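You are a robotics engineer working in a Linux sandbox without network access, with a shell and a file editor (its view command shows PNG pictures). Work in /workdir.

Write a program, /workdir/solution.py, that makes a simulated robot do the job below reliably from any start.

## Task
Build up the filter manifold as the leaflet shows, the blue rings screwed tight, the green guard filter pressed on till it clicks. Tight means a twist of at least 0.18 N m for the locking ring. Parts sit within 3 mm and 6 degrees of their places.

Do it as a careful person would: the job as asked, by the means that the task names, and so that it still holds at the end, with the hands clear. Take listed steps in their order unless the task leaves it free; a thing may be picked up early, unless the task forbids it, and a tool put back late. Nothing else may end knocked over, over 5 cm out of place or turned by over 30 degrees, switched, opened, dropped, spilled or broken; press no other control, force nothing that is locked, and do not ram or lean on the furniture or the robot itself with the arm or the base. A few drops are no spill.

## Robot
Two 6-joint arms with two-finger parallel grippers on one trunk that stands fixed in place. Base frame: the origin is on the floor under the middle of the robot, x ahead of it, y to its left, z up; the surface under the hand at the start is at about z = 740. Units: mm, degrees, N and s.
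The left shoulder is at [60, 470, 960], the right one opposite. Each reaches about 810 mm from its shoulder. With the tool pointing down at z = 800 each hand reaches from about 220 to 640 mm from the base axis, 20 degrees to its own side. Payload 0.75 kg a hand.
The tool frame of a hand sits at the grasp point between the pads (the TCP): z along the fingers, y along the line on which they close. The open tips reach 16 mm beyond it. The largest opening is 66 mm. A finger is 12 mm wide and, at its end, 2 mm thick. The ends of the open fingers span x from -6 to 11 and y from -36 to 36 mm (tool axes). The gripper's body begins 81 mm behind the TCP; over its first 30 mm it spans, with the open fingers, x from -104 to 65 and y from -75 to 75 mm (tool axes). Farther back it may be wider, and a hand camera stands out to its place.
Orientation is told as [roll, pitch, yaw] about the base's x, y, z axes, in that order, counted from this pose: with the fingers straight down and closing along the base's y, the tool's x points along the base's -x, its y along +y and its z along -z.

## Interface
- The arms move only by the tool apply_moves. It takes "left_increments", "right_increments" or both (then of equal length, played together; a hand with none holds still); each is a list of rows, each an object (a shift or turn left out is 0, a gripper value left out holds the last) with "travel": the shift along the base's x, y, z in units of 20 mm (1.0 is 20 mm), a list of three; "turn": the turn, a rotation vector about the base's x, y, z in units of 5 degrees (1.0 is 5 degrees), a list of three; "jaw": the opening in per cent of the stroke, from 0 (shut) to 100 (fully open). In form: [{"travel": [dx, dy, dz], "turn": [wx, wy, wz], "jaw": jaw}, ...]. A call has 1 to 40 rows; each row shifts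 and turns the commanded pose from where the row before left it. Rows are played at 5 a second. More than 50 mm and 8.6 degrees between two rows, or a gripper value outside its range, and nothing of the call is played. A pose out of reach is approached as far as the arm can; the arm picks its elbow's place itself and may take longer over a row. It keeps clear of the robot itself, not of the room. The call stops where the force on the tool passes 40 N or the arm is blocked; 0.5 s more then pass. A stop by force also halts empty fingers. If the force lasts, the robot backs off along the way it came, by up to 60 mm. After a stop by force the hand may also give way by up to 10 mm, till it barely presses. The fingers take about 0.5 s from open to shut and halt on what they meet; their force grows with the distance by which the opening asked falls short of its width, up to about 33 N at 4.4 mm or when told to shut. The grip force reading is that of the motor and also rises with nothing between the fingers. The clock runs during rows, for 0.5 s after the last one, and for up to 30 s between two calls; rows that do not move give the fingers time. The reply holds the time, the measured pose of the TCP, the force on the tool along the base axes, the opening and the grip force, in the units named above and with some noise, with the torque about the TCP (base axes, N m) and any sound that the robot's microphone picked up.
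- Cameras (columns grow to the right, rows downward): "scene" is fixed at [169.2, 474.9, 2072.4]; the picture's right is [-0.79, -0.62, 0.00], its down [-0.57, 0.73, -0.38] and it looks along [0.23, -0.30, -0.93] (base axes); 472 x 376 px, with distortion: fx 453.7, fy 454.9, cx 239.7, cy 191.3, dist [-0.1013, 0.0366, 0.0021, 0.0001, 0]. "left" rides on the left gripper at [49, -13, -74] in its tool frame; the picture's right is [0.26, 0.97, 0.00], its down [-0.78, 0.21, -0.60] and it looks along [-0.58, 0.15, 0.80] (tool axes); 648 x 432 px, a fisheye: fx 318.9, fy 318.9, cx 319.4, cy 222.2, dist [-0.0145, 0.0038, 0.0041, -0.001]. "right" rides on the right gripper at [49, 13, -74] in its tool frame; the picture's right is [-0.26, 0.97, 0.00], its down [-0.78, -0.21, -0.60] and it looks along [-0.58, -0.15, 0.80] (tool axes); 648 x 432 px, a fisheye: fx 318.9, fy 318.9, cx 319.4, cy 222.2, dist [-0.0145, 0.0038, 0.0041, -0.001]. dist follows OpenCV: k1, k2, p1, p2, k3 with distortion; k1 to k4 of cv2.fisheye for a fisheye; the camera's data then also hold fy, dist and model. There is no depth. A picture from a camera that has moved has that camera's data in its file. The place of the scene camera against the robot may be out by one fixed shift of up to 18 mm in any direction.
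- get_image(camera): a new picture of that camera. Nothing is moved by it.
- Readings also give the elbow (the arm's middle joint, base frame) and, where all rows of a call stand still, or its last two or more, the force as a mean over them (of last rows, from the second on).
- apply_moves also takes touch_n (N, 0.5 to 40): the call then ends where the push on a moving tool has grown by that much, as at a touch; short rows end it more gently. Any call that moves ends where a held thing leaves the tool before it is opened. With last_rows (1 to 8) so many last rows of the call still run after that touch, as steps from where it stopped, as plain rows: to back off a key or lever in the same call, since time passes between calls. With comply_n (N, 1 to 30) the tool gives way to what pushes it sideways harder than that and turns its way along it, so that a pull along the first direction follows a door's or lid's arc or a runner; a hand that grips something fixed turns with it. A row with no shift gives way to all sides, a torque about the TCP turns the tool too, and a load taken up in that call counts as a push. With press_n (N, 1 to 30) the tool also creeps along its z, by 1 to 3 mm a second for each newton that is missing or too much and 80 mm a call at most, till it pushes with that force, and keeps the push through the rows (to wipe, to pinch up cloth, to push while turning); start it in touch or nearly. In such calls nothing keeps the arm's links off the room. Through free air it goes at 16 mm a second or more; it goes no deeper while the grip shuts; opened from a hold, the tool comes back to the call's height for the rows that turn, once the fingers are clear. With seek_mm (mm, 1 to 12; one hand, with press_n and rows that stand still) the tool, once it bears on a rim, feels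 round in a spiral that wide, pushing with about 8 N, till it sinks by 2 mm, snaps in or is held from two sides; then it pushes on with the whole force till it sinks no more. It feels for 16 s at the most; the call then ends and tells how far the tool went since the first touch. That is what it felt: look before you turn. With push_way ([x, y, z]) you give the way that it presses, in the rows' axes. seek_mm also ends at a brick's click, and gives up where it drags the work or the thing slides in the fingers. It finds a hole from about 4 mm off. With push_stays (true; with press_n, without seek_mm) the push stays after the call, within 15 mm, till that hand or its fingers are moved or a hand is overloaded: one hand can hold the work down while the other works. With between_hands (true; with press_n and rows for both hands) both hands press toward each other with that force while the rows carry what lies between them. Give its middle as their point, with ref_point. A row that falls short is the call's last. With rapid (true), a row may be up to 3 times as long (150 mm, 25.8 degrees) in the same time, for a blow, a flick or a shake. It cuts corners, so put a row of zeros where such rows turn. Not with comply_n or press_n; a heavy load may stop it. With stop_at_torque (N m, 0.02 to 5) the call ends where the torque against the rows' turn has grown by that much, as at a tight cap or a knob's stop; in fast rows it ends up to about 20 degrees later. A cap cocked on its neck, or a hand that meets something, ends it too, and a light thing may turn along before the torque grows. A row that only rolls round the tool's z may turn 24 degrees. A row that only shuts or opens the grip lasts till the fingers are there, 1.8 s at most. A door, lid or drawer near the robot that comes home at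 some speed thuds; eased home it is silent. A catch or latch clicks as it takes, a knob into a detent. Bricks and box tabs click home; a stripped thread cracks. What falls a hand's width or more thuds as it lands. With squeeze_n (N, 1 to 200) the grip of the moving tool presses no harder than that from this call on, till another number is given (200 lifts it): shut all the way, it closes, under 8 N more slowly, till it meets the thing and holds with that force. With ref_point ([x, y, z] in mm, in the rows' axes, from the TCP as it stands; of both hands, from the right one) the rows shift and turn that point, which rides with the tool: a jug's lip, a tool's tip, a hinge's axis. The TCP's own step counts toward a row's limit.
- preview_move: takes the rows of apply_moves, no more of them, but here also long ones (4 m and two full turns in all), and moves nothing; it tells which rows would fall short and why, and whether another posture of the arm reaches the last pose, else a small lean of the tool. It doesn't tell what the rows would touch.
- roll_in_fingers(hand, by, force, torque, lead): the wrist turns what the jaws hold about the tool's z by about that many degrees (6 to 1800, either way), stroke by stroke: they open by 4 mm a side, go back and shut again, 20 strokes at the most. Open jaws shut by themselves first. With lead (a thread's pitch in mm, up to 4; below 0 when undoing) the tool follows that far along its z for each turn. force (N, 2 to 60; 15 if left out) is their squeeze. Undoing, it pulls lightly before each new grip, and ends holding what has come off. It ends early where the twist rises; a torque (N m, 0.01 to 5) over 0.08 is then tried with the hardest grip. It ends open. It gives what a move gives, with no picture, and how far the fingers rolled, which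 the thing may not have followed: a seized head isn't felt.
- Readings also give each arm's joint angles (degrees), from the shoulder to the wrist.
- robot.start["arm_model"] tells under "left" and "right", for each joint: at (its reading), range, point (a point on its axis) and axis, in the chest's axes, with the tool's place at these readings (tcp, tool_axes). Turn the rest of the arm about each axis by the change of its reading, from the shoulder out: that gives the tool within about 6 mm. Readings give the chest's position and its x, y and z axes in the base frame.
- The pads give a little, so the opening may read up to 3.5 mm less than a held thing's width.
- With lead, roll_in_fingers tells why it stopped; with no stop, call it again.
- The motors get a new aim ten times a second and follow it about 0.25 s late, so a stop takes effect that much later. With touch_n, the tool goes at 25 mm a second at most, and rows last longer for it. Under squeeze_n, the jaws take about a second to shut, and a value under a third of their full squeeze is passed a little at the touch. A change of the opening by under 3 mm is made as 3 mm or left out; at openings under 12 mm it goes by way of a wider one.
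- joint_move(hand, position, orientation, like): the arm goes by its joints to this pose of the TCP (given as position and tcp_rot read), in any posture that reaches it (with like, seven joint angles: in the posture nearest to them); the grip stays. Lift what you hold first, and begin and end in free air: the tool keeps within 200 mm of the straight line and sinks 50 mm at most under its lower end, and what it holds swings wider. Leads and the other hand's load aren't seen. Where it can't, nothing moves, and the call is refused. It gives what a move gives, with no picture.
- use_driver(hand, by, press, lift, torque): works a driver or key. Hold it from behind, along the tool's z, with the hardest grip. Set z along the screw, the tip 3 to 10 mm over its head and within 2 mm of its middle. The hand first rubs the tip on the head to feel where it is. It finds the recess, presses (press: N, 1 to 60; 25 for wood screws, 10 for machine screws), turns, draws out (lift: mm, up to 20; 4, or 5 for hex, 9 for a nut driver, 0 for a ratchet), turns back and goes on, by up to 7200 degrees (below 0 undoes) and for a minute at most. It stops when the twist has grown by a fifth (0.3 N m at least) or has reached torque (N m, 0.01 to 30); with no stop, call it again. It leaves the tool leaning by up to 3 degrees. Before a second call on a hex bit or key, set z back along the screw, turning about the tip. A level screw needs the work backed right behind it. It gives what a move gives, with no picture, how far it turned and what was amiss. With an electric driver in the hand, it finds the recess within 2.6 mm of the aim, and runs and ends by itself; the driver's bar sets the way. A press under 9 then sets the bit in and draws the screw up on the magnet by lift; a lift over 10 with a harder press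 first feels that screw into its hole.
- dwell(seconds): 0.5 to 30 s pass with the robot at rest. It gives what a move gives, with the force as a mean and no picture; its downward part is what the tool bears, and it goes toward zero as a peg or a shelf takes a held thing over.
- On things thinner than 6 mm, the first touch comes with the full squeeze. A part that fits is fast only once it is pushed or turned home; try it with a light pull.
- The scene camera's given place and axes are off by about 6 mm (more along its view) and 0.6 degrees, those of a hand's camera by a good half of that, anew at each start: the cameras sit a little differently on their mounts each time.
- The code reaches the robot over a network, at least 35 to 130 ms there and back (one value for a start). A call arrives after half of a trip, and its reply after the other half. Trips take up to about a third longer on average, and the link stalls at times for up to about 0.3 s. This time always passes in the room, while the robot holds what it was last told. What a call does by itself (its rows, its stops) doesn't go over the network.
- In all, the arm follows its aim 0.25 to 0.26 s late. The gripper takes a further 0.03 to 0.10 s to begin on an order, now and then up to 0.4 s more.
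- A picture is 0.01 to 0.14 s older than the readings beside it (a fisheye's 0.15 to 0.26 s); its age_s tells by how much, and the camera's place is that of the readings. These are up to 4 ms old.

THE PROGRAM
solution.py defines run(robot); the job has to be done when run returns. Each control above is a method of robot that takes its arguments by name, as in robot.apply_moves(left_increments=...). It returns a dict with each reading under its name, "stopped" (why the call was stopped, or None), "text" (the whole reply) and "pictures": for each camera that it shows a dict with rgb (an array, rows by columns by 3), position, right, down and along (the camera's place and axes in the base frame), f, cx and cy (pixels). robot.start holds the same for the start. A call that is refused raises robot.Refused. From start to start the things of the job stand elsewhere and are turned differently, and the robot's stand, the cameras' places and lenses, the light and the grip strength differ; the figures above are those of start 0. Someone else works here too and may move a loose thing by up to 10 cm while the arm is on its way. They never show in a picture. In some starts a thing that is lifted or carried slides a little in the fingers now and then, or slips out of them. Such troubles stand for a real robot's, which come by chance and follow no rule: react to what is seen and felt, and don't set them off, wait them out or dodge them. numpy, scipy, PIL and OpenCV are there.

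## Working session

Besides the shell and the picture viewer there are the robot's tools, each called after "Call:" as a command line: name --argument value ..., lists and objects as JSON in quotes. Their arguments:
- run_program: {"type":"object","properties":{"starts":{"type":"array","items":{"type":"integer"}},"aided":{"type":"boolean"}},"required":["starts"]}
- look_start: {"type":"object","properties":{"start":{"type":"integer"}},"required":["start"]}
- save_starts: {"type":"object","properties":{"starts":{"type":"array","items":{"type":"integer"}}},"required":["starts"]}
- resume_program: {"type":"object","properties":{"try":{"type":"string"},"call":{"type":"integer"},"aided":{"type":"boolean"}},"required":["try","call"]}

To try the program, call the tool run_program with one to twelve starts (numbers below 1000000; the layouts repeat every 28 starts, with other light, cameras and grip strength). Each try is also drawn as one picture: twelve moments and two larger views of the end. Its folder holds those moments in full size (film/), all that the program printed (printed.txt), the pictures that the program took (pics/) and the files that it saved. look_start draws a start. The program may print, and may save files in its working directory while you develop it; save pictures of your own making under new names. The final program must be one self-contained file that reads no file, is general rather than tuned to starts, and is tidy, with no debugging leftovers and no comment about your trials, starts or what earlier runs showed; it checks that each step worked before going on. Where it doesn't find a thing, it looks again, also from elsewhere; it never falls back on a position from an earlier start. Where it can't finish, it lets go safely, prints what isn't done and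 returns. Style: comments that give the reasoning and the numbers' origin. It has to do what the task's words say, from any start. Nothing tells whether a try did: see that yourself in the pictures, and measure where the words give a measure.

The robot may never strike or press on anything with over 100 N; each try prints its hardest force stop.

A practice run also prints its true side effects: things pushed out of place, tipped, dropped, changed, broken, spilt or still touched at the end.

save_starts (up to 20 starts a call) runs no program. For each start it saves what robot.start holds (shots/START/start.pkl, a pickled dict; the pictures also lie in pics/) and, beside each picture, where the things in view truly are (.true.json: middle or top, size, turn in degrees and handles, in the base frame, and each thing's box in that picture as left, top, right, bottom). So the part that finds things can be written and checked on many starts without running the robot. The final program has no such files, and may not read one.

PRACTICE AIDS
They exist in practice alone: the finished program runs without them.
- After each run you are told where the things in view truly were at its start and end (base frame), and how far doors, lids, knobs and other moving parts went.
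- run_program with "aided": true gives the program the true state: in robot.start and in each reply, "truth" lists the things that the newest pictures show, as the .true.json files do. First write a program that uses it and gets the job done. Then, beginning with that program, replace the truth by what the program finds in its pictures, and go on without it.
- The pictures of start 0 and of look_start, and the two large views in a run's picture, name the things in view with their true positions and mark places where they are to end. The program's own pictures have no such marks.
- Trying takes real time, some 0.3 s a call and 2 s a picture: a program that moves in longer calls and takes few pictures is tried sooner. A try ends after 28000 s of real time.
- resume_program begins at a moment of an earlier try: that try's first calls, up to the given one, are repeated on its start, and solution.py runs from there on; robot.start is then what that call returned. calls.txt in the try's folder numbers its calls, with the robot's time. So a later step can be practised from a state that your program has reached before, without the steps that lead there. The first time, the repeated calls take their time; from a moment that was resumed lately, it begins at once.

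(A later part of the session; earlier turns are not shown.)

```bash
cd /workdir; cat dev/src/0*.py dev/src/10_arm.py dev/src/20_shapes.py
```

```text
import collections
import contextlib
import functools
import itertools

import cv2
import numpy as np
from scipy.ndimage import map_coordinates
from scipy.optimize import least_squares
from scipy.spatial import ConvexHull
from scipy.spatial.transform import Rotation

DEG = np.pi / 180
UP = np.array([0.0, 0.0, 1.0])
TABLE = 740.0  # the bench top; the arms are calibrated against it, so it is 740 by definition


class Trouble(Exception):
    """A step did not work; the caller looks again and tries anew."""


class Unseen(Trouble):
    """No arm can get a view of a place."""


# ----------------------------------------------------------------------------- geometry

def unit(v):
    return v / (np.linalg.norm(v, axis=-1, keepdims=True) + 1e-12)


def angle(a, b):
    return np.arccos(np.clip((a * b).sum(-1), -1, 1))


def about(axis, turn):
    """Rotation matrices about x, y or z (0, 1, 2) for any array of angles."""
    turn = np.asarray(turn, float)
    i, j = (axis + 1) % 3, (axis + 2) % 3
    R = np.zeros(turn.shape + (3, 3))
    R[..., axis, axis] = 1
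    R[..., i, i] = R[..., j, j] = np.cos(turn)
    R[..., j, i], R[..., i, j] = np.sin(turn), -np.sin(turn)
    return R


def spin(vector):
    return Rotation.from_rotvec(vector).as_matrix()


def spin_between(R_from, R_to):
    return Rotation.from_matrix(R_to @ np.swapaxes(R_from, -1, -2)).as_rotvec()


def nearest_rotation(M):
    u, _, vt = np.linalg.svd(M)
    return u @ vt


def frame_of(axis):
    """A frame with z along the axis and y level."""
    y = np.cross(UP, axis)
    y = unit(y) if np.linalg.norm(y) > 0.05 else unit(np.cross(axis, [1.0, 0, 0]))
    return np.array([np.cross(y, axis), y, axis]).T


# ----------------------------------------------------------------------------- arms

# Link lengths and joint ranges are those of robot.start["arm_model"]. The joints are waist,
# shoulder, elbow, forearm roll, wrist pitch and wrist roll. The elbow keeps 17 degrees from
# straight and the wrist 14 from straight, where the robot's own controller stalls.
UPPER_ARM, FOREARM, HAND = np.array([60.0, 0, 300]), 300.0, 199.7
LOWEST = np.array([-120, -90, 28, -120, 14, -168]) * DEG
HIGHEST = np.array([120, 66, 170, 120, 121, 168]) * DEG
TOOL_IN_HAND = np.array([[0, 0, 1.0], [0, 1, 0], [-1, 0, 0]])
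DOWN = np.diag([-1.0, 1, -1])  # the tool at roll, pitch and yaw 0

STIFFNESS = np.array([65.0, 250, 230, 35, 85, 10])  # N m per rad, from pushing on the bench

# What the calibration finds for each arm, and the spread to expect of it (mm, rad, rad per N m).
ZERO, SHIFT, LEAN, FLEX = slice(0, 6), slice(6, 9), slice(9, 11), slice(11, 15)
LENS_SHIFT, LENS_TURN = slice(15, 18), slice(18, 21)
ERROR_SPREAD = np.r_[[2.5 * DEG] * 6, [4.0] * 3, [0.5 * DEG] * 2,
                     np.array([0.1, 0.1, 0.3, 0.4]) * DEG, 3.2, 2.0, 3.5, [0.25 * DEG] * 3]


def links(q):
    """Elbow, wrist and TCP (from the shoulder), the tool's axes and the joints' axes."""
    upper = about(2, q[..., 0]) @ about(1, q[..., 1])
    fore = upper @ about(1, q[..., 2] - np.pi / 2)
    rolled = fore @ about(0, q[..., 3])
    hand = rolled @ about(1, q[..., 4]) @ about(0, q[..., 5])
    elbow = upper @ UPPER_ARM
    wrist = elbow + FOREARM * fore[..., 0]
    axes = np.stack([UP + 0 * elbow, upper[..., 1], upper[..., 1], fore[..., 0], rolled[..., 1],
                     hand[..., 0]], -2)
    return elbow, wrist, wrist + HAND * hand[..., 0], hand @ TOOL_IN_HAND, axes


def solve_joints(p, R):
    """Elbow-up joints for tool poses given from the shoulder; NaN beyond reach."""
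    wrist = p - HAND * R[..., 2]
    d, upper = np.linalg.norm(wrist, axis=-1), np.linalg.norm(UPPER_ARM)
    crank = np.arctan2(UPPER_ARM[0], UPPER_ARM[2])
    with np.errstate(invalid="ignore"):
        rise = np.arccos((upper ** 2 + d ** 2 - FOREARM ** 2) / (2 * upper * d))
        bend = np.arccos((upper ** 2 + FOREARM ** 2 - d ** 2) / (2 * upper * FOREARM))
    waist = np.arctan2(wrist[..., 1], wrist[..., 0])
    shoulder = np.arctan2(np.hypot(wrist[..., 0], wrist[..., 1]), wrist[..., 2]) - rise - crank
    elbow = np.pi - bend + crank
    fore = about(2, waist) @ about(1, shoulder + elbow - np.pi / 2)
    M = np.swapaxes(fore, -1, -2) @ R @ TOOL_IN_HAND.T
    return np.stack([waist, shoulder, elbow, np.arctan2(M[..., 1, 0], -M[..., 2, 0]),
                     np.arccos(np.clip(M[..., 0, 0], -1, 1)),
                     np.arctan2(M[..., 0, 1], M[..., 0, 2])], -1)


def weight_torques(q):
    """Rough torques (N m) of the arm's weight on shoulder, elbow, forearm roll and wrist pitch."""
    elbow, wrist, tcp, _, axes = links(q)
    hand = 9.0 * 0.45 * (tcp - wrist)  # about 9 N a link, near its middle
    fore = hand + 9.0 * 1.5 * (wrist - elbow)
    moments = np.stack([fore + 9.0 * 2.5 * elbow, fore, hand, hand], -2)
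    return (np.cross(moments, -UP) * axes[..., 1:5, :]).sum(-1) / 1000


def friction(q):
    """How far each joint trails its command while it slides, measured by stepping the command.

    The shoulder's gear binds the more, the more weight it bears."""
    return np.array([0.09, 0.15 + 0.078 * abs(weight_torques(q)[0]), 0.42, 0.22, 0.2, 0.08]) * DEG


class Arm:
    """One arm. Joint values are always those that the motors read; poses are true ones."""

    def __init__(self, robot, side):
        self.robot, self.side = robot, side
        self.sign = 1 if side == "left" else -1
        self.shoulder = np.array([60.0, 470 * self.sign, 960])
        # The hand camera as the task gives it, with the digits that the pictures' data add.
        self.lens = np.array([48.5, -12.85 * self.sign, -73.7])
        self.lens_axes = nearest_rotation(np.array([[0.2559 * self.sign, 0.9667, 0],
                                                    [-0.7759, 0.2053 * self.sign, -0.5966],
                                                    [-0.5767, 0.1528 * self.sign, 0.8025]]).T)
        self.error = np.zeros(len(ERROR_SPREAD))
        self.lag = np.zeros(6)  # how far the command is thought to be ahead of each joint
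        self.drag = np.zeros(6)  # what that lag was when the tool last sank freely
        self.load = None  # the part in the fingers, in the tool's frame
        self.sounds = []
        self.read(robot.start)

    def read(self, reply):
        side = self.side
        R = Rotation.from_euler("xyz", reply[side + "_tcp_rot"], degrees=True).as_matrix() @ DOWN
        self.q = solve_joints(np.array(reply[side + "_position"]) - self.shoulder, R)
        self.width = float(reply[side + "_gripper_width"])
        self.reply = reply
        return reply

    def _base(self, error):
        return self.shoulder + error[SHIFT], spin([*error[LEAN], 0])

    def tool(self, q=None, error=None):
        """True place and axes of the tool."""
        error = self.error if error is None else error
        q = (self.q if q is None else q) + error[ZERO]
        q[..., 1:5] += error[FLEX] * weight_torques(q)
        origin, lean = self._base(error)
        _, _, p, R, _ = links(q)
        return origin + p @ lean.T, lean @ R

    def camera(self, q, error=None):
        error = self.error if error is None else error
        p, R = self.tool(q, error)
        return (p + R @ (self.lens + error[LENS_SHIFT]),
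                R @ spin(error[LENS_TURN]) @ self.lens_axes)

    def joints(self, p, R, slack=0.0):
        """Joint readings that put the tool truly there; NaN where the arm can't."""
        origin, lean = self._base(self.error)
        bent = solve_joints((p - origin) @ lean, lean.T @ R)
        q = bent.copy()
        for _ in range(2):
            q[..., 1:5] = bent[..., 1:5] - self.error[FLEX] * weight_torques(q)
        q -= self.error[ZERO]
        return np.where(((q >= LOWEST - slack) & (q <= HIGHEST + slack)).all(-1, keepdims=True), q, np.nan)

    def call(self, rows, **options):
        self.read(self.robot.apply_moves(**{self.side + "_increments": rows}, **options))
        self.sounds.append(str(self.reply.get("heard")))
        if self.load is not None and self.width < 0.55 * GRIPS[self.load.kind].width:
            kind, self.load, self.lag = self.load.kind, None, np.zeros(6)
            raise Trouble("the %s slipped out of the fingers" % kind)
        return self.reply

    def play(self, commands, turning=True, jaw=None, **options):
        """Take the command through these joint sets, one a row; gives why it stopped, if it did."""
        _, _, p, R, _ = links(np.array([self.q + self.lag, *commands]))
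        # The robot rounds each row's shift to 0.1 mm; rounding the sum keeps that from adding up.
        rows = [{"travel": (shift / 20).tolist()} for shift in np.diff(np.round(p - p[0], 1), axis=0)]
        for row, turn in zip(rows, spin_between(R[:-1], R[1:]) if turning else ()):
            row["turn"] = (turn / (5 * DEG)).tolist()
        if jaw is not None:
            rows[0]["jaw"] = float(np.clip(jaw / 0.66, 0, 100))
        for first in range(0, len(rows), 40):
            stopped = self.call(rows[first:first + 40], **options)["stopped"]
            self.lag = (commands[-1] - self.q) * (not stopped)  # a stop sets the command back
            if stopped:
                return stopped
        return None

    def follow(self, legs, jaw=None, rest=True, **options):
        """Go through (joints, mm per row) legs, the command leading each joint by its friction.

        To come to rest the lead is taken back at the end, so that no joint creeps on."""
        if not np.isfinite([goal for goal, _ in legs]).all():
            raise Trouble("out of the %s arm's reach" % self.side)
        start, commands = self.q, []
        for goal, step in legs:
            _, _, p, R, _ = links(np.linspace(start, goal, 5))
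            count = 4 * max(np.linalg.norm(np.diff(p, axis=0), axis=1).max() / step,
                            np.linalg.norm(spin_between(R[:-1], R[1:]), axis=1).max()
                            / (min(step, 18) * 0.36 * DEG))
            lead = np.clip((goal - start) / (0.1 * DEG), -1, 1) * friction(goal)
            commands += list(np.linspace(start, goal, int(count) + 2)[1:] + lead)
            slid, start = np.abs(goal - start) > 1.2 * DEG, goal
        stopped = self.play(commands + [commands[-1]] * (1 + rest) + [start] * rest, jaw=jaw, **options)
        # The arm sags by up to 14 mm, so the command is best known from where the joints that
        # slid have come to rest.
        lag = np.where(slid, lead * (not (rest or stopped)), self.lag)
        self.drag = self.lag = np.clip(lag, -friction(self.q), friction(self.q))
        if stopped:
            raise Trouble("the %s arm was stopped: %s" % (self.side, stopped))

    def nudge(self, *ways):
        """Shift the command by these ways, one a row, without turning it; gives how far the tool sank.

        A call that turns puts the tool off by 0.15 degrees, a millimetre at the tips."""
        _, _, p, R, _ = links(self.q + self.lag)
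        slopes = self.tool(solve_joints(p + np.eye(3), R))[0] - self.tool(solve_joints(p, R))[0]
        commands = solve_joints(p + np.cumsum(ways, 0) @ np.linalg.inv(slopes), R)
        if not np.isfinite(commands).all():
            raise Trouble("out of the %s arm's reach" % self.side)
        before, wanted = self.tool()[0][2], -np.sum(ways, 0)[2]
        if self.play(commands, turning=False):
            raise Trouble("the %s arm was stopped: %s" % (self.side, self.reply["stopped"]))
        sunk = before - self.tool()[0][2]
        if sunk > max(1.2, 0.8 * wanted):
            self.drag = self.lag
        return sunk

    def aim(self, command, step):
        """Take the command itself to these joints, whatever the arm does."""
        if not np.isfinite(command).all():
            raise Trouble("out of the %s arm's reach" % self.side)
        start = self.q + self.lag
        count = int(np.linalg.norm(links(command)[2] - links(start)[2]) / step) + 2
        return self.play(np.linspace(start, command, count)[1:])

    def at(self, point):
        """Where a point is that rides with the tool."""
        p, R = self.tool()
        return p + R @ point

    def bearing(self):
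        """About the force (N) with which the tool bears down: it yields a millimetre to the newton."""
        return self.tool(self.q + self.drag)[0][2] - self.tool(self.q + self.lag)[0][2]

    def yielding(self, q, point, force):
        """How far the joints give way when such a point bears down with this force."""
        p, R = self.tool(q + np.eye(7, 6, -1) * 1e-4)
        heights = (p + R @ point)[:, 2]
        return force * (heights[0] - heights[1:]) / 1e-4 / 1000 / STIFFNESS

    def sideways(self):
        """The way that the waist moves the hand."""
        return np.array([-np.sin(self.q[0]), np.cos(self.q[0]), 0])
# ----------------------------------------------------------------------------- shapes

class Shape:
    """A round thing: its half outline as (radius, height) corners, anticlockwise, in mm.

    `faint` lists the corners that make no visible edge."""

    def __init__(self, outline, faint=()):
        self.outline, self.faint = np.array(outline, float), faint
        self.radius, self.top = self.outline.max(0)
        self.middle = (self.outline[:, 1].min() + self.top) / 2
        self.size = np.hypot(self.radius, self.top - self.middle)
        # Signed distances on a 0.25 mm grid: to the thing, and to it with its hollows filled.
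        mask = np.zeros((1000, 500), np.uint8)
        cv2.fillPoly(mask, [np.round((self.outline + [0, 80]) * 64).astype(np.int32)], 1, shift=4)
        self.hollow, self.filled = (
            np.float16(cv2.distanceTransform(1 - solid, cv2.DIST_L2, 5)
                       - cv2.distanceTransform(solid, cv2.DIST_L2, 5)) / 4
            for solid in (mask, np.maximum.accumulate(mask[:, ::-1], 1)[:, ::-1].copy()))
        self.skin = np.array([(r * np.cos(a), r * np.sin(a), z)
                              for one, two in zip(self.outline, np.roll(self.outline, -1, 0))
                              for r, z in np.linspace(one, two, int(np.linalg.norm(two - one) / 12) + 1, False)
                              for a in np.linspace(0, 2 * np.pi, int(r * 0.7) + 1, False)])
        # It can rest on each side of its hull, and safely on those that are wide for its height:
        # these are the tilts of the axis.
        hull = ConvexHull(np.vstack([self.outline, self.outline * (-1, 1)]) - (0, self.middle))
        sides = sorted((np.arccos(-nz), np.linalg.norm(np.diff(hull.points[ends], axis=0)), -depth)
                       for (nr, nz, depth), ends in zip(hull.equations, hull.simplices) if nr > -1e-6)
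        self.rests = [tilt for tilt, width, _ in sides if width > 7]
        self.safe_rests = [tilt for tilt, width, height in sides if width > 0.5 * height]

    def poses(self, tilts, step=15 * DEG):
        """(axis, height of the middle) when it touches a level top with its axis so tilted."""
        r, z = self.outline.T
        return [(about(2, heading) @ about(1, tilt) @ UP,
                 (r * np.sin(tilt) - (z - self.middle) * np.cos(tilt)).max())
                for tilt in tilts for heading in (np.arange(0, 6.28, step) if np.sin(tilt) > 0.1 else [0])]

    @staticmethod
    def cell(r, z):
        return np.clip(z * 4 + 320.5, 0, 999).astype(int), np.minimum(r * 4 + 0.5, 499).astype(int)

    def hides(self, eye, X):
        """Which of the points (in the shape's frame) it hides from the eye."""
        way = unit(eye - X)
        nearest = ((UP * self.middle - X) * way).sum(1, keepdims=True)
        along = np.clip(nearest + np.arange(-self.size, self.size, 1.2), 0.8,
                        np.linalg.norm(eye - X, axis=1, keepdims=True))
        P = X[:, None] + way[:, None] * along[..., None]
        return (self.hollow[self.cell(np.hypot(P[..., 0], P[..., 1]), P[..., 2])] < -0.45).any(1)

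    @functools.lru_cache(None)
    def contour(self, slant, distance):
        """Points and directions of the edges seen from an eye in the x-z plane, 4 px apart."""
        eye = UP * self.middle + distance * np.array([np.sin(slant), 0, np.cos(slant)])
        spacing, rows = 4 * distance / 320, []
        for i, (r, z) in enumerate(self.outline):
            if r > 0 and i not in self.faint:
                for a in np.linspace(0, 2 * np.pi, int(np.clip(6.3 * r / spacing, 8, 80)), False):
                    rows.append([r * np.cos(a), r * np.sin(a), z, -np.sin(a), np.cos(a), 0])
            dr, dz = self.outline[(i + 1) % len(self.outline)] - (r, z)
            grazing = dz * r - dr * (z - eye[2])  # where the sight line just touches this wall
            if dz > 2 and abs(grazing) < dz * eye[0]:
                count = max(1, int(np.hypot(dr, dz) * np.sin(slant) / spacing))
                for t, side in itertools.product((np.arange(count) + 0.5) / count, (-1, 1)):
                    a = side * np.arccos(grazing / (dz * eye[0]))
                    out = np.array([np.cos(a), np.sin(a), 0])
                    rows.append([*((r + t * dr) * out + (z + t * dz) * UP), *(dr * out + dz * UP)])
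        rows = np.array(rows)
        rows = rows[~self.hides(eye, rows[:, :3])]
        return rows[:, :3], unit(rows[:, 3:])


SHAPES = {
    "guard": Shape([(0, 0), (8, 0), (8, 20), (21.8, 20), (21.8, 28), (4.2, 32), (4.2, 49), (0, 49)],
                   faint=[2, 5]),
    "bung": Shape([(5, 0), (13.4, 0), (15.6, 17), (21, 17), (21, 28), (5.6, 28), (5, 27)],
                  faint=[0, 2, 6]),
    "head": Shape([(0, 0), (4.5, 0), (4.5, 31.7), (10.3, 31.7), (24.9, 38), (24.9, 66), (19.4, 66),
                   (19.4, 62.5), (0, 62.5)], faint=[2]),
    "frit": Shape([(0, 0), (17.9, 0), (17.9, 6), (0, 6)]),
    "funnel": Shape([(20, 0), (24.3, 0), (24.3, 2.5), (21.3, 2.5), (21.3, 62), (20, 62)],
                    faint=[0, 3, 5]),
    "ring": Shape([(25.5, 0), (29.1, 0), (29.1, 17), (22, 17), (22, 11.5), (25.5, 11.5)]),
    # Head, frit, funnel and ring screwed together.
    "unit": Shape([(0, 0), (4.5, 0), (4.5, 31.7), (10.3, 31.7), (24.9, 38), (24.9, 57.8), (29.1, 57.8),
                   (29.1, 74.8), (21.3, 74.8), (21.3, 128), (20, 128), (20, 68.5), (0, 68.5)],
                  faint=[2, 5, 11]),
    "lid": Shape([(0, 0), (25, 0), (25, 11.2), (6.7, 11.2), (6.7, 25), (0, 25)]),
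    # The fixed things are given from the bench up.
    "cup": Shape([(0, 39), (19.2, 39), (19.2, 61.3), (15.8, 61.3), (15.8, 41), (0, 41)], faint=[4]),
    "nipple": Shape([(0, 30), (8, 30), (8, 45.2), (5, 45.2), (5, 57.5), (0, 57.5)], faint=[1]),
}


class Thing:
    """A round thing in the room: `foot` is height 0 of its outline, `axis` points up that outline."""

    def __init__(self, kind, foot, axis=UP):
        self.kind, self.shape = kind, SHAPES[kind]
        self.foot, self.axis = np.array(foot, float), np.array(axis, float)
        self.size = self.shape.size
        self.tight = False  # of a unit: its ring has been tightened
        self.weighed = False  # of a loose part: whether it has to make way has been decided
        self.score, self.seen = 0.0, 0  # of its last fit: the share of edge points met, and their number

    @classmethod
    def around(cls, kind, middle, axis=UP):
        return cls(kind, middle - axis * SHAPES[kind].middle, axis)

    @property
    def middle(self):
        return self.foot + self.axis * self.shape.middle

    @property
    def skin(self):
        """Points all over its surface."""
        return self.foot + self.shape.skin @ frame_of(self.axis).T

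    @property
    def bulk(self):
        """The same without an upright stem, which may stand in a hole of the rack."""
        return self.skin[(np.hypot(*self.shape.skin.T[:2]) > 6) | (self.axis[2] < 0.9)]

    def move(self, shift, turn=np.eye(3)):
        middle, self.axis = self.middle + shift, turn @ self.axis
        self.foot = middle - self.axis * self.shape.middle

    def copy(self):
        return Thing(self.kind, self.foot, self.axis)

    def at(self, height):
        return self.foot + self.axis * height

    def flipped(self):
        """Its likeness end for end, the widest part staying where it is."""
        r, z = self.shape.outline.T
        wide = z[r > 0.8 * r.max()]
        return Thing(self.kind, self.foot + self.axis * (wide.min() + wide.max()), -self.axis)

    def gap(self, X):
        d = X - self.foot
        z = d @ self.axis
        return self.shape.filled[self.shape.cell(np.sqrt(np.abs((d * d).sum(-1) - z * z)), z)]

    def hides(self, eye, X):
        frame = frame_of(self.axis)
        return self.shape.hides((eye - self.foot) @ frame, (X - self.foot) @ frame)

    def edges(self, eye):
        way = eye - self.middle
        distance = np.linalg.norm(way)
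        x = unit(way - self.axis * (way @ self.axis) + 1e-6)
        frame = np.array([x, np.cross(self.axis, x), self.axis])
        X, T = self.shape.contour(round(angle(way / distance, self.axis) / 0.04) * 0.04,
                                  1.15 ** round(np.log(distance) / np.log(1.15)))
        return self.foot + X @ frame, T @ frame


class Block:
    """A convex solid, the hull of its corners."""

    def __init__(self, corners):
        self.corners = np.array(corners, float)
        self.planes = ConvexHull(self.corners).equations
        alike = np.abs(self.planes[:, None] - self.planes).max(2) < 1e-4
        self.planes = self.planes[np.unique(alike.argmax(0))]
        self.middle = self.corners.mean(0)
        self.size = np.linalg.norm(self.corners - self.middle, axis=1).max()
        self.skin = self.bulk = self.corners

    def move(self, shift, turn=np.eye(3)):
        self.__init__(self.middle + shift + (self.corners - self.middle) @ turn.T)

    def edges(self, eye):
        on = np.abs(self.corners @ self.planes[:, :3].T + self.planes[:, 3]) < 0.05
        facing, X, T = self.planes[:, :3] @ eye + self.planes[:, 3] > 0, [], []
        for (a, on_a), (b, on_b) in itertools.combinations(zip(self.corners, on), 2):
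            if (on_a & on_b).sum() > 1 and (on_a & on_b & facing).any():
                count = int(np.linalg.norm(b - a) / 5) + 1
                X += list(np.linspace(a, b, 2 * count + 1)[1::2])
                T += [unit(b - a)] * count
        return np.reshape(X, (-1, 3)), np.reshape(T, (-1, 3))

    def gap(self, X):
        return (X @ self.planes[:, :3].T + self.planes[:, 3]).max(-1)

    def hides(self, eye, X, margin=-0.4):
        outside = self.planes[:, :3] @ eye + self.planes[:, 3] - margin
        slope = (X - eye) @ self.planes[:, :3].T + 1e-9
        meet = -outside / slope
        enter = np.where(slope < 0, meet, 0).max(-1)
        return enter < np.minimum(np.where(slope > 0, meet, 1).min(-1), 1)


def box(x, y, z):
    return np.array(list(itertools.product(x, y, z)), float)


# A finger's cross sections in the tool frame as (z, x from, x to, y from, y to), y counted
# outward from the opening. Fitted to its outline in the hand cameras at seven openings.
FINGER = np.array([(16.1, -1.7, 8.1, 0, 2), (-45, -23.7, 20.4, 6, 28.4),
                   (-44, -23, 24, 6, 28), (-52, -27, 30.5, 6.5, 33), (-81, -27, 30.5, 6.5, 36)])


@functools.lru_cache(None)
def finger_blocks(width):
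    return [Block(np.vstack([box((x0, x1), (side * (width / 2 + y0), side * (width / 2 + y1)), [z])
                             for z, x0, x1, y0, y1 in sections]))
            for side in (-1, 1) for sections in (FINGER[:2], FINGER[2:])]cat: 'dev/src/0*.py': No such file or directory
```

```bash
cd /workdir; cat dev/src/30_vision.py dev/src/45_find.py
```

```text
# ----------------------------------------------------------------------------- pictures

# Hue (OpenCV's 0 to 180) and least saturation of the coloured things.
COLOURS = {"bung": (-6, 9, 125), "funnel": (12, 24, 95), "guard": (52, 78, 105),
           "ring": (103, 118, 115)}


class View:
    """A picture of a hand camera, with the camera's true place."""

    def __init__(self, arm, picture):
        self.arm, self.width, self.rgb = arm, arm.width, picture["rgb"]
        self.smooth = cv2.GaussianBlur(self.rgb, (0, 0), 0.7)
        self.focal = np.array([picture["f"], picture["fy"]], np.float32)
        self.centre = np.array([picture["cx"], picture["cy"]], np.float32)
        self.bend = np.array(picture["dist"], np.float32)
        axes = nearest_rotation(np.array([picture["right"], picture["down"], picture["along"]]).T)
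        R = axes @ arm.lens_axes.T
        self.q = solve_joints(np.array(picture["position"]) - R @ arm.lens - arm.shoulder, R)
        self.slack = np.zeros(6)  # this picture's own small departure from the arm's model
        self.place()
        self.overlook([])

    def place(self):
        eye, axes = self.arm.camera(self.q)
        self.eye, self.axes = eye + self.slack[:3], spin(self.slack[3:]) @ axes
        self.tool = self.arm.tool(self.q)

    def project(self, X):
        Q = (X - self.eye).astype(np.float32) @ self.axes.astype(np.float32)
        r = np.sqrt(Q[..., 0] ** 2 + Q[..., 1] ** 2) + 1e-6
        a = np.arctan2(r, Q[..., 2])
        return Q[..., :2] * (a * self._stretch(np.minimum(a, 1.4)) / r)[..., None] * self.focal + self.centre

    def _stretch(self, a):
        k, s = self.bend, a * a
        return 1 + s * (k[0] + s * (k[1] + s * (k[2] + s * k[3])))

    def rays(self, pixels):
        d = (np.asarray(pixels, float) - self.centre) / self.focal
        a = r = np.linalg.norm(d, axis=-1, keepdims=True) + 1e-9
        for _ in range(3):
            a = r / self._stretch(a)
        return np.concatenate([d * np.sin(a) / r, np.cos(a)], -1) @ self.axes.T

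    def on_level(self, pixels, z):
        way = self.rays(pixels)
        return self.eye + way * (z - self.eye[2]) / np.minimum(way[..., 2:], -1e-3)

    def slopes(self, X):
        """Pixels per mm of a shift along the base's axes, (points, 2, 3)."""
        step = np.eye(3)[:, None] * 0.5
        return np.moveaxis(self.project(X + step) - self.project(X - step), 0, -1).astype(float)

    def shows(self, X):
        """Which points lie in the picture and are not behind a finger."""
        pixels, (p, R) = self.project(X), self.tool
        rows, columns = self.rgb.shape[:2]
        good = ((pixels > 5) & (pixels < (columns - 6, rows - 6))).all(-1)
        good &= np.linalg.norm(pixels - self.centre, axis=-1) < 338  # the fisheye's dark corners
        for block in finger_blocks(round(self.width * 2) / 2):
            good &= ~block.hides((self.eye - p) @ R, (X - p) @ R, margin=0.6)
        return good

    def free(self):
        rows, columns = self.rgb.shape[:2]
        pixels = np.dstack(np.meshgrid(np.arange(1.5, columns, 4), np.arange(1.5, rows, 4)))
        good = self.shows(self.eye + 300 * self.rays(pixels)).astype(np.uint8)
        return cv2.resize(cv2.erode(good, np.ones((2, 2))), (columns, rows),
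                          interpolation=cv2.INTER_NEAREST)

    def overlook(self, known):
        """From now on `grain` leaves out these things: the round ones whole, of blocks the edges."""
        self.unexplained, self.grains = self.free.copy(), {}
        for thing in known:
            X = thing.edges(self.eye)[0]
            pixels = np.int32(self.project(X[unit(X - self.eye) @ self.axes[:, 2] > 0.3]).round())
            if isinstance(thing, Thing) and len(pixels):
                cv2.fillConvexPoly(self.unexplained, cv2.convexHull(pixels), 0)
            cv2.polylines(self.unexplained, np.stack([pixels, pixels], 1), False, 0, 7)

    def grain(self, blur):
        """Per pixel: the edge's direction (as doubled angle) times how clear it is, and if it counts.

        They are kept as bytes, 100 standing for 0."""
        if blur not in self.grains:
            image = cv2.GaussianBlur(self.rgb.astype(np.float32), (0, 0), blur)
            gx, gy = cv2.Sobel(image, -1, 1, 0) / 8, cv2.Sobel(image, -1, 0, 1) / 8
            xx, xy, yy = (cv2.transform(product, np.ones((1, 3))) for product in (gx * gx, gx * gy, gy * gy))
            noise = max(5.0 / blur ** 1.5, 5 * np.median((xx + yy)[::4, ::4][self.free[::4, ::4] > 0]))
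            weight = self.unexplained / (xx + yy + noise)
            self.grains[blur] = np.uint8(
                100 * np.dstack([(xx - yy) * weight, 2 * xy * weight, self.unexplained]) + 100.5)
        return self.grains[blur]

    def blobs(self, kind):
        """Patches of the kind's colour: (pixel, place, size against the thing's, wholly seen)."""
        low, high, least = COLOURS[kind]
        hue, saturation, value = cv2.split(cv2.cvtColor(self.smooth, cv2.COLOR_RGB2HSV))
        mask = ((hue.astype(int) - low) % 180 <= high - low) & (saturation >= least) & (value > 45)
        mask = cv2.morphologyEx(mask.astype(np.uint8), cv2.MORPH_CLOSE, np.ones((3, 3))) & self.free
        inner, shape, found = cv2.erode(self.free, np.ones((5, 5))), SHAPES[kind], []
        for line in cv2.findContours(mask, cv2.RETR_EXTERNAL, cv2.CHAIN_APPROX_NONE)[0]:
            hull = cv2.moments(cv2.convexHull(line))
            if hull["m00"] > 60:
                pixel = np.array([hull["m10"], hull["m01"]]) / hull["m00"]
                place = self.on_level(pixel, TABLE + shape.middle)
                size = np.sqrt(hull["m00"] / np.pi) / self.focal[0] * np.linalg.norm(place - self.eye)
                if on_bench(place):
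                    found.append((pixel, place, size / shape.radius,
                                  inner[line[:, 0, 1], line[:, 0, 0]].all()))
        return found

    def match(self, thing, others, reach):
        """Look for the thing's edges within `reach` px across where they should be.

        Gives the edge points, how their pixels move across the edge per mm, the offsets found
        and how far each is to be trusted."""
        X, T = thing.edges(self.eye)
        seen = self.shows(X)
        way = unit(thing.middle - self.eye)
        for other in others:
            d = other.middle - self.eye
            if (other is not thing and seen.any()
                    and np.linalg.norm(np.cross(d, way)) < other.size + thing.size):
                seen[seen] = ~other.hides(self.eye, X[seen])
        if seen.sum() < 8:
            return None
        X, T = X[seen], T[seen]
        slopes = self.slopes(X)
        along = unit(np.einsum("nij,nj->ni", slopes, T))
        across = along[:, ::-1] * (-1, 1)
        steps = np.arange(-reach - 1, reach + 1.01, 0.5)
        line = self.project(X)[:, None] + across[:, None] * steps[:, None]
        # Three lines side by side: an edge that runs another way fades in their mean.
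        colours = sum(cv2.remap(self.smooth, (line + along[:, None] * s).astype(np.float32), None,
                                cv2.INTER_CUBIC) / 3 for s in (-1.5, 0, 1.5))
        rise = np.linalg.norm(colours[:, 2:] - colours[:, :-2], axis=2)
        before, at, after, steps = rise[:, :-2], rise[:, 1:-1], rise[:, 2:], steps[2:-2]
        merit = np.sqrt(at) * np.exp(-0.5 * (steps / (0.8 * reach)) ** 2) * (at >= before) * (at >= after)
        best = np.arange(len(X)), merit.argmax(1)
        offset = steps[best[1]] + np.clip(0.25 * (after - before)[best]
                                          / ((2 * at - before - after)[best] + 1e-3), -0.3, 0.3)
        trust = np.clip((at[best] - 2.5) / 6, 0, 1) * (merit[best] > 0)
        return X, np.einsum("ni,nij->nj", across, slopes), offset, trust


def on_bench(place):
    """Within the arms' reach in front of the robot."""
    return 180 < place[0] < 860 and abs(place[1]) < 660


def views_of(places, views, count):
    """For each place the nearest views that show it, those that show all round it first."""
    probes = np.reshape(places, (-1, 1, 3)) + [(0, 0, 0), (22, 0, 0), (-22, 0, 0), (0, 22, 0), (0, -22, 0)]
    far = np.array([np.linalg.norm(probes[:, 0] - view.eye, axis=1)
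                    / (view.shows(probes).mean(1) + 0.01) ** 2 for view in views]).T
    return [[views[i] for i in row.argsort()[:count] if row[i] < 750] for row in far]


def slide(things, views, offsets, blur=1.0, count=48):
    """How well the pictures' edges agree with each thing at each offset (0 to 1).

    Offsets beyond 25 mm are rough, as the picture is taken to move in step with them."""
    agreeing, shown = 0, count / 2  # so that a few points can't score high by chance
    for view in views:
        edges = [np.hstack(thing.edges(view.eye)) for thing in things]
        X, T = np.hsplit(np.vstack([rows[np.arange(count) * len(rows) // count] for rows in edges]), 2)
        slopes = view.slopes(X).astype(np.float32)
        x, y = unit(np.einsum("nij,nj->ni", slopes, T)).T
        pixels = (np.float32(offsets) @ slopes.reshape(-1, 3).T).reshape(len(offsets), -1, 2) + view.project(X)
        grain = cv2.remap(view.grain(blur), pixels, None, cv2.INTER_NEAREST, borderValue=(100, 100, 100))
        wanted = np.zeros((len(X), 3, 2), np.float32)
        wanted[:, 0, 0], wanted[:, 1, 0], wanted[:, 2, 1] = y * y - x * x, -2 * x * y, 1
        wanted = wanted.reshape(len(things), -1, 2)
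        sums = np.float32(grain.reshape(len(offsets), len(things), -1).swapaxes(0, 1)) @ wanted / 100
        sums -= wanted.sum(1, keepdims=True)
        agreeing, shown = agreeing + sums[..., 0], shown + sums[..., 1]
    return agreeing / shown


def level_grid(half, step):
    line = np.arange(-half, half + 0.01, step)
    return box(line, line, [0])


def fit(thing, views, others=(), spread=(10, 10, 10), tilt=0.2, reaches=(5, 3, 2, 2), frame=np.eye(3)):
    """Move the thing till its edges lie on those in the pictures; gives the share that do.

    `spread` (mm along the frame's axes) and `tilt` (rad about them) say how sure its present
    pose is."""
    weights = 1 / np.r_[spread, np.broadcast_to(tilt, 3)] ** 2
    both = np.kron(np.eye(2), frame)
    prior, moved = both @ np.diag(weights) @ both.T, np.zeros(6)
    agreeing = count = 0
    for reach in reaches:
        H, g, agreeing, count = prior.copy(), -prior @ moved, 0, 8
        for view in views:
            matched = view.match(thing, others, reach)
            if matched is not None:
                X, slope, offset, trust = matched
                A = np.c_[slope, np.cross(X - thing.middle, slope)]
                # The errors of neighbouring points are alike, so a view counts as 30 at most.
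                w = trust / (1 + (offset / (0.45 * reach)) ** 2) ** 2 * min(1, 30 / len(X)) / 0.4 ** 2
                H += A.T @ (A * w[:, None])
                g += A.T @ (w * offset)
                agreeing += (trust * np.exp(-0.5 * (offset / 0.8) ** 2)).sum()
                count += len(X)
        step = np.linalg.solve(H, g)
        thing.move(step[:3], spin(step[3:]))
        moved += step
    thing.score, thing.seen = agreeing / count, count - 8
    return thing.score
# ----------------------------------------------------------------------------- finding things

CELL, BLUR = 45.0, 1.3  # the search goes by squares of so many mm, at first on edges blurred by so many px
SURE = 0.55  # true things show 0.6 to 0.9 of their edges, chance likenesses 0.5 at most

# The work place as measured in pictures, in mm from the bench under the middle cup: x runs
# away from the robot, y along the manifold away from the nipple.
CUPS, NIPPLE = (-100, 0, 100), -160
BENCH_X, BENCH_Y = (-190, 500), (-600, 600)
FRIT_STAND, POST, RACK_FLOOR = -125, 14.0, 5.7
LEAFLET = 422.0, 307.0


def fixtures(origin, frame):
    """The manifold's body, frit stand and rack, which are screwed down as one set, and the walls."""
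    solids = [[(13 * np.cos(a), y, 28 + 13 * np.sin(a)) for a in (np.arange(8) + 0.5) * 45 * DEG
               for y in (-170, 150)],
              box((FRIT_STAND - 18, FRIT_STAND + 18), (-104, 104), (0, 4)),
              box((112, 148), (15, 225), (0, 36)), box((107, 153), (1, 239), (0, RACK_FLOOR))]
    for y in (-140, 140):
        solids += [box((-50, 50), (y - 12, y + 12), (0, 5)), box((-20, 20), (y - 5, y + 5), (0, 48))]
    for y in (-70, 0, 70):
        solids += [box((FRIT_STAND - 6, FRIT_STAND + 6), (y - 6, y + 6), (0, POST - 0.5))]
    walls = [box((-900, 600), (BENCH_Y[1], 700), (0, 900)), box((380, 600), (-900, 700), (0, 90)),
             box((BENCH_X[1], 600), (-900, 700), (0, 900))]  # the low one stands for the stores there
    return [[Block(origin + np.array(corners) @ frame.T) for corners in part] for part in (solids, walls)]


def best_of(found, keep):
    """The (score, thing) pairs that score highest, leaving out near copies."""
    best = []
    for score, thing in sorted(found, key=lambda entry: -entry[0]):
        if len(best) < keep and not any(np.linalg.norm(thing.middle - other.middle) < 9
                                        and thing.axis @ other.axis > 0.9 for _, other in best):
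            best.append((score, thing))
    return best


def candidates(kind, poses, places, views, keep, known=()):
    """The best matches of the kind in these poses (axis, height) round the places.

    Blurred edges forgive the coarse steps of the first pass; the second one is sharp."""
    grid, rough, sharp = level_grid(CELL / 2 - 2.5, 5), [], []
    models = [Thing.around(kind, UP * (TABLE + height), axis) for axis, height in poses]
    probes = np.array([bulk[np.arange(10) * len(bulk) // 10] for bulk in (model.bulk for model in models)])
    for place, seen_by in zip(places, views_of(places, views, 4)):
        if seen_by:
            things = [Thing(kind, model.foot + place * (1, 1, 0), model.axis) for model in models]
            scores = slide(things, seen_by, grid, BLUR, 32)
            for other in known:
                if other.gap(things[0].middle) < things[0].size + CELL / 2:
                    scores *= other.gap(probes[:, None] + grid[:, None] + place * (1, 1, 0)).min(-1) > -5
            for i in np.argsort(-scores.max(1))[:4]:
                things[i].move(grid[scores[i].argmax()])
                rough.append((scores[i].max(), things[i]))
    rough, grid = [thing for _, thing in best_of(rough, 12 * keep)], level_grid(4.5, 1.5)
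    for thing, seen_by in zip(rough, views_of([thing.middle for thing in rough], views, 4)):
        turns = np.radians([-10, -5, 0, 5, 10] if abs(thing.axis[2]) < 0.99 else [0])
        things = [Thing.around(kind, thing.middle, axis) for axis in about(2, turns) @ thing.axis]
        if seen_by:
            scores = slide(things, seen_by, grid)
            i, j = np.unravel_index(scores.argmax(), scores.shape)
            things[i].move(grid[j])
            sharp.append((scores[i, j], things[i]))
    return [thing for _, thing in best_of(sharp, keep)]


def busy_cells(cells, views):
    """Those squares of the bench that show edges which no known thing accounts for."""
    grid = level_grid(CELL / 2 + 10, 3)

    def share(view, cell):
        grain = cv2.remap(view.grain(BLUR), view.project(cell + grid)[None], None, cv2.INTER_NEAREST,
                          borderValue=(100, 100, 100))[0] / 100 - 1
        return (np.hypot(grain[:, 0], grain[:, 1]) > 0.6).sum() / (grain[:, 2].sum() + 50)

    return [cell for cell, seen_by in zip(cells, views_of(cells, views, 4))
            if seen_by and np.median([share(view, cell) for view in seen_by]) > 0.02]


def blob_places(kind, views):
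    places = [place for view in views for _, place, size, _ in view.blobs(kind) if 0.4 < size < 2.0]
    return [np.mean(members, 0) for members in group(places, places, 18)]


def clash(a, b):
    """Whether two things would take up the same room."""
    return b.gap(a.bulk).min() < -3.5 or (isinstance(b, Thing) and a.gap(b.bulk).min() < -3.5)


def refit(thing, views, others, **options):
    return fit(thing, views_of([thing.middle], views, 6)[0], others, **options)


def find_manifold(views, cells):
    """The cups and the nipple, from any two cups that stand the right way apart."""
    cups = [cup for cup in candidates("cup", [(UP, SHAPES["cup"].middle)], cells, views, 6)
            if refit(cup, views, (), spread=(10, 10, 2), tilt=0.001) > 0.45]
    best, found = 1.0, None
    for (a, b), (ya, yb) in itertools.product(itertools.permutations(cups, 2),
                                              itertools.combinations(CUPS, 2)):
        way = (b.foot - a.foot) * (1, 1, 0) / (yb - ya)
        if abs(np.linalg.norm(way) - 1) < 0.04:
            origin = np.r_[a.foot[:2], TABLE] - way * ya
            seats = [Thing("cup", origin + way * y) for y in CUPS] + [Thing("nipple", origin + way * NIPPLE)]
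            score = sum(slide([seat], views_of([seat.middle], views, 6)[0], level_grid(2, 1)).max()
                        for seat in seats)
            if score > best:
                best, found = score, seats
    return found


def find_leaflet(views, pairs):
    """The leaning card behind the work: the plane of its print, then its edges, then its prop."""
    spots = np.vstack([X[np.abs(offset) < 1] for _, _, X, _, offset, _ in crossings(pairs)])
    spots = spots[(spots[:, 2] > TABLE + 15) & (spots[:, 2] < TABLE + 300) & (np.abs(spots[:, 1]) < 550)]
    normals = np.array([about(2, yaw) @ about(1, -tilt) @ UP for yaw in np.arange(-40, 41, 2) * DEG
                        for tilt in np.arange(50, 81, 2) * DEG])
    counts = np.array([np.bincount(np.clip(-(spots @ normal) / 6 + 200, 0, 500).astype(int), minlength=501)
                       for normal in normals])
    best, layer = np.unravel_index(counts.argmax(), counts.shape)
    normal, depth = normals[best], (199.5 - layer) * 6
    for _ in range(3):
        on = spots[np.abs(spots @ normal - depth) < 4]
        fitted = np.linalg.svd(on - on.mean(0), full_matrices=False)[2][2]
        normal = fitted * np.sign(fitted @ normal)
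        depth = on.mean(0) @ normal
    down, along, _ = frame_of(normal).T
    foot = on.mean(0) + down * (TABLE - on[:, 2].mean()) / down[2]
    face = foot + box((-LEAFLET[1], 0), (-LEAFLET[0] / 2, LEAFLET[0] / 2), (-2, 0)) @ frame_of(normal).T
    cards = [Block(face + shift * along) for shift in range(-120, 121, 16)]
    shifts = np.arange(-8, 8, 2.0)[:, None] * along
    best, shift = divmod(slide(cards, views, shifts, count=60).argmax(), len(shifts))
    face = cards[best].corners + shifts[shift]
    return Block(np.vstack([face, face * (1, 1, 0) + UP * TABLE]))
```

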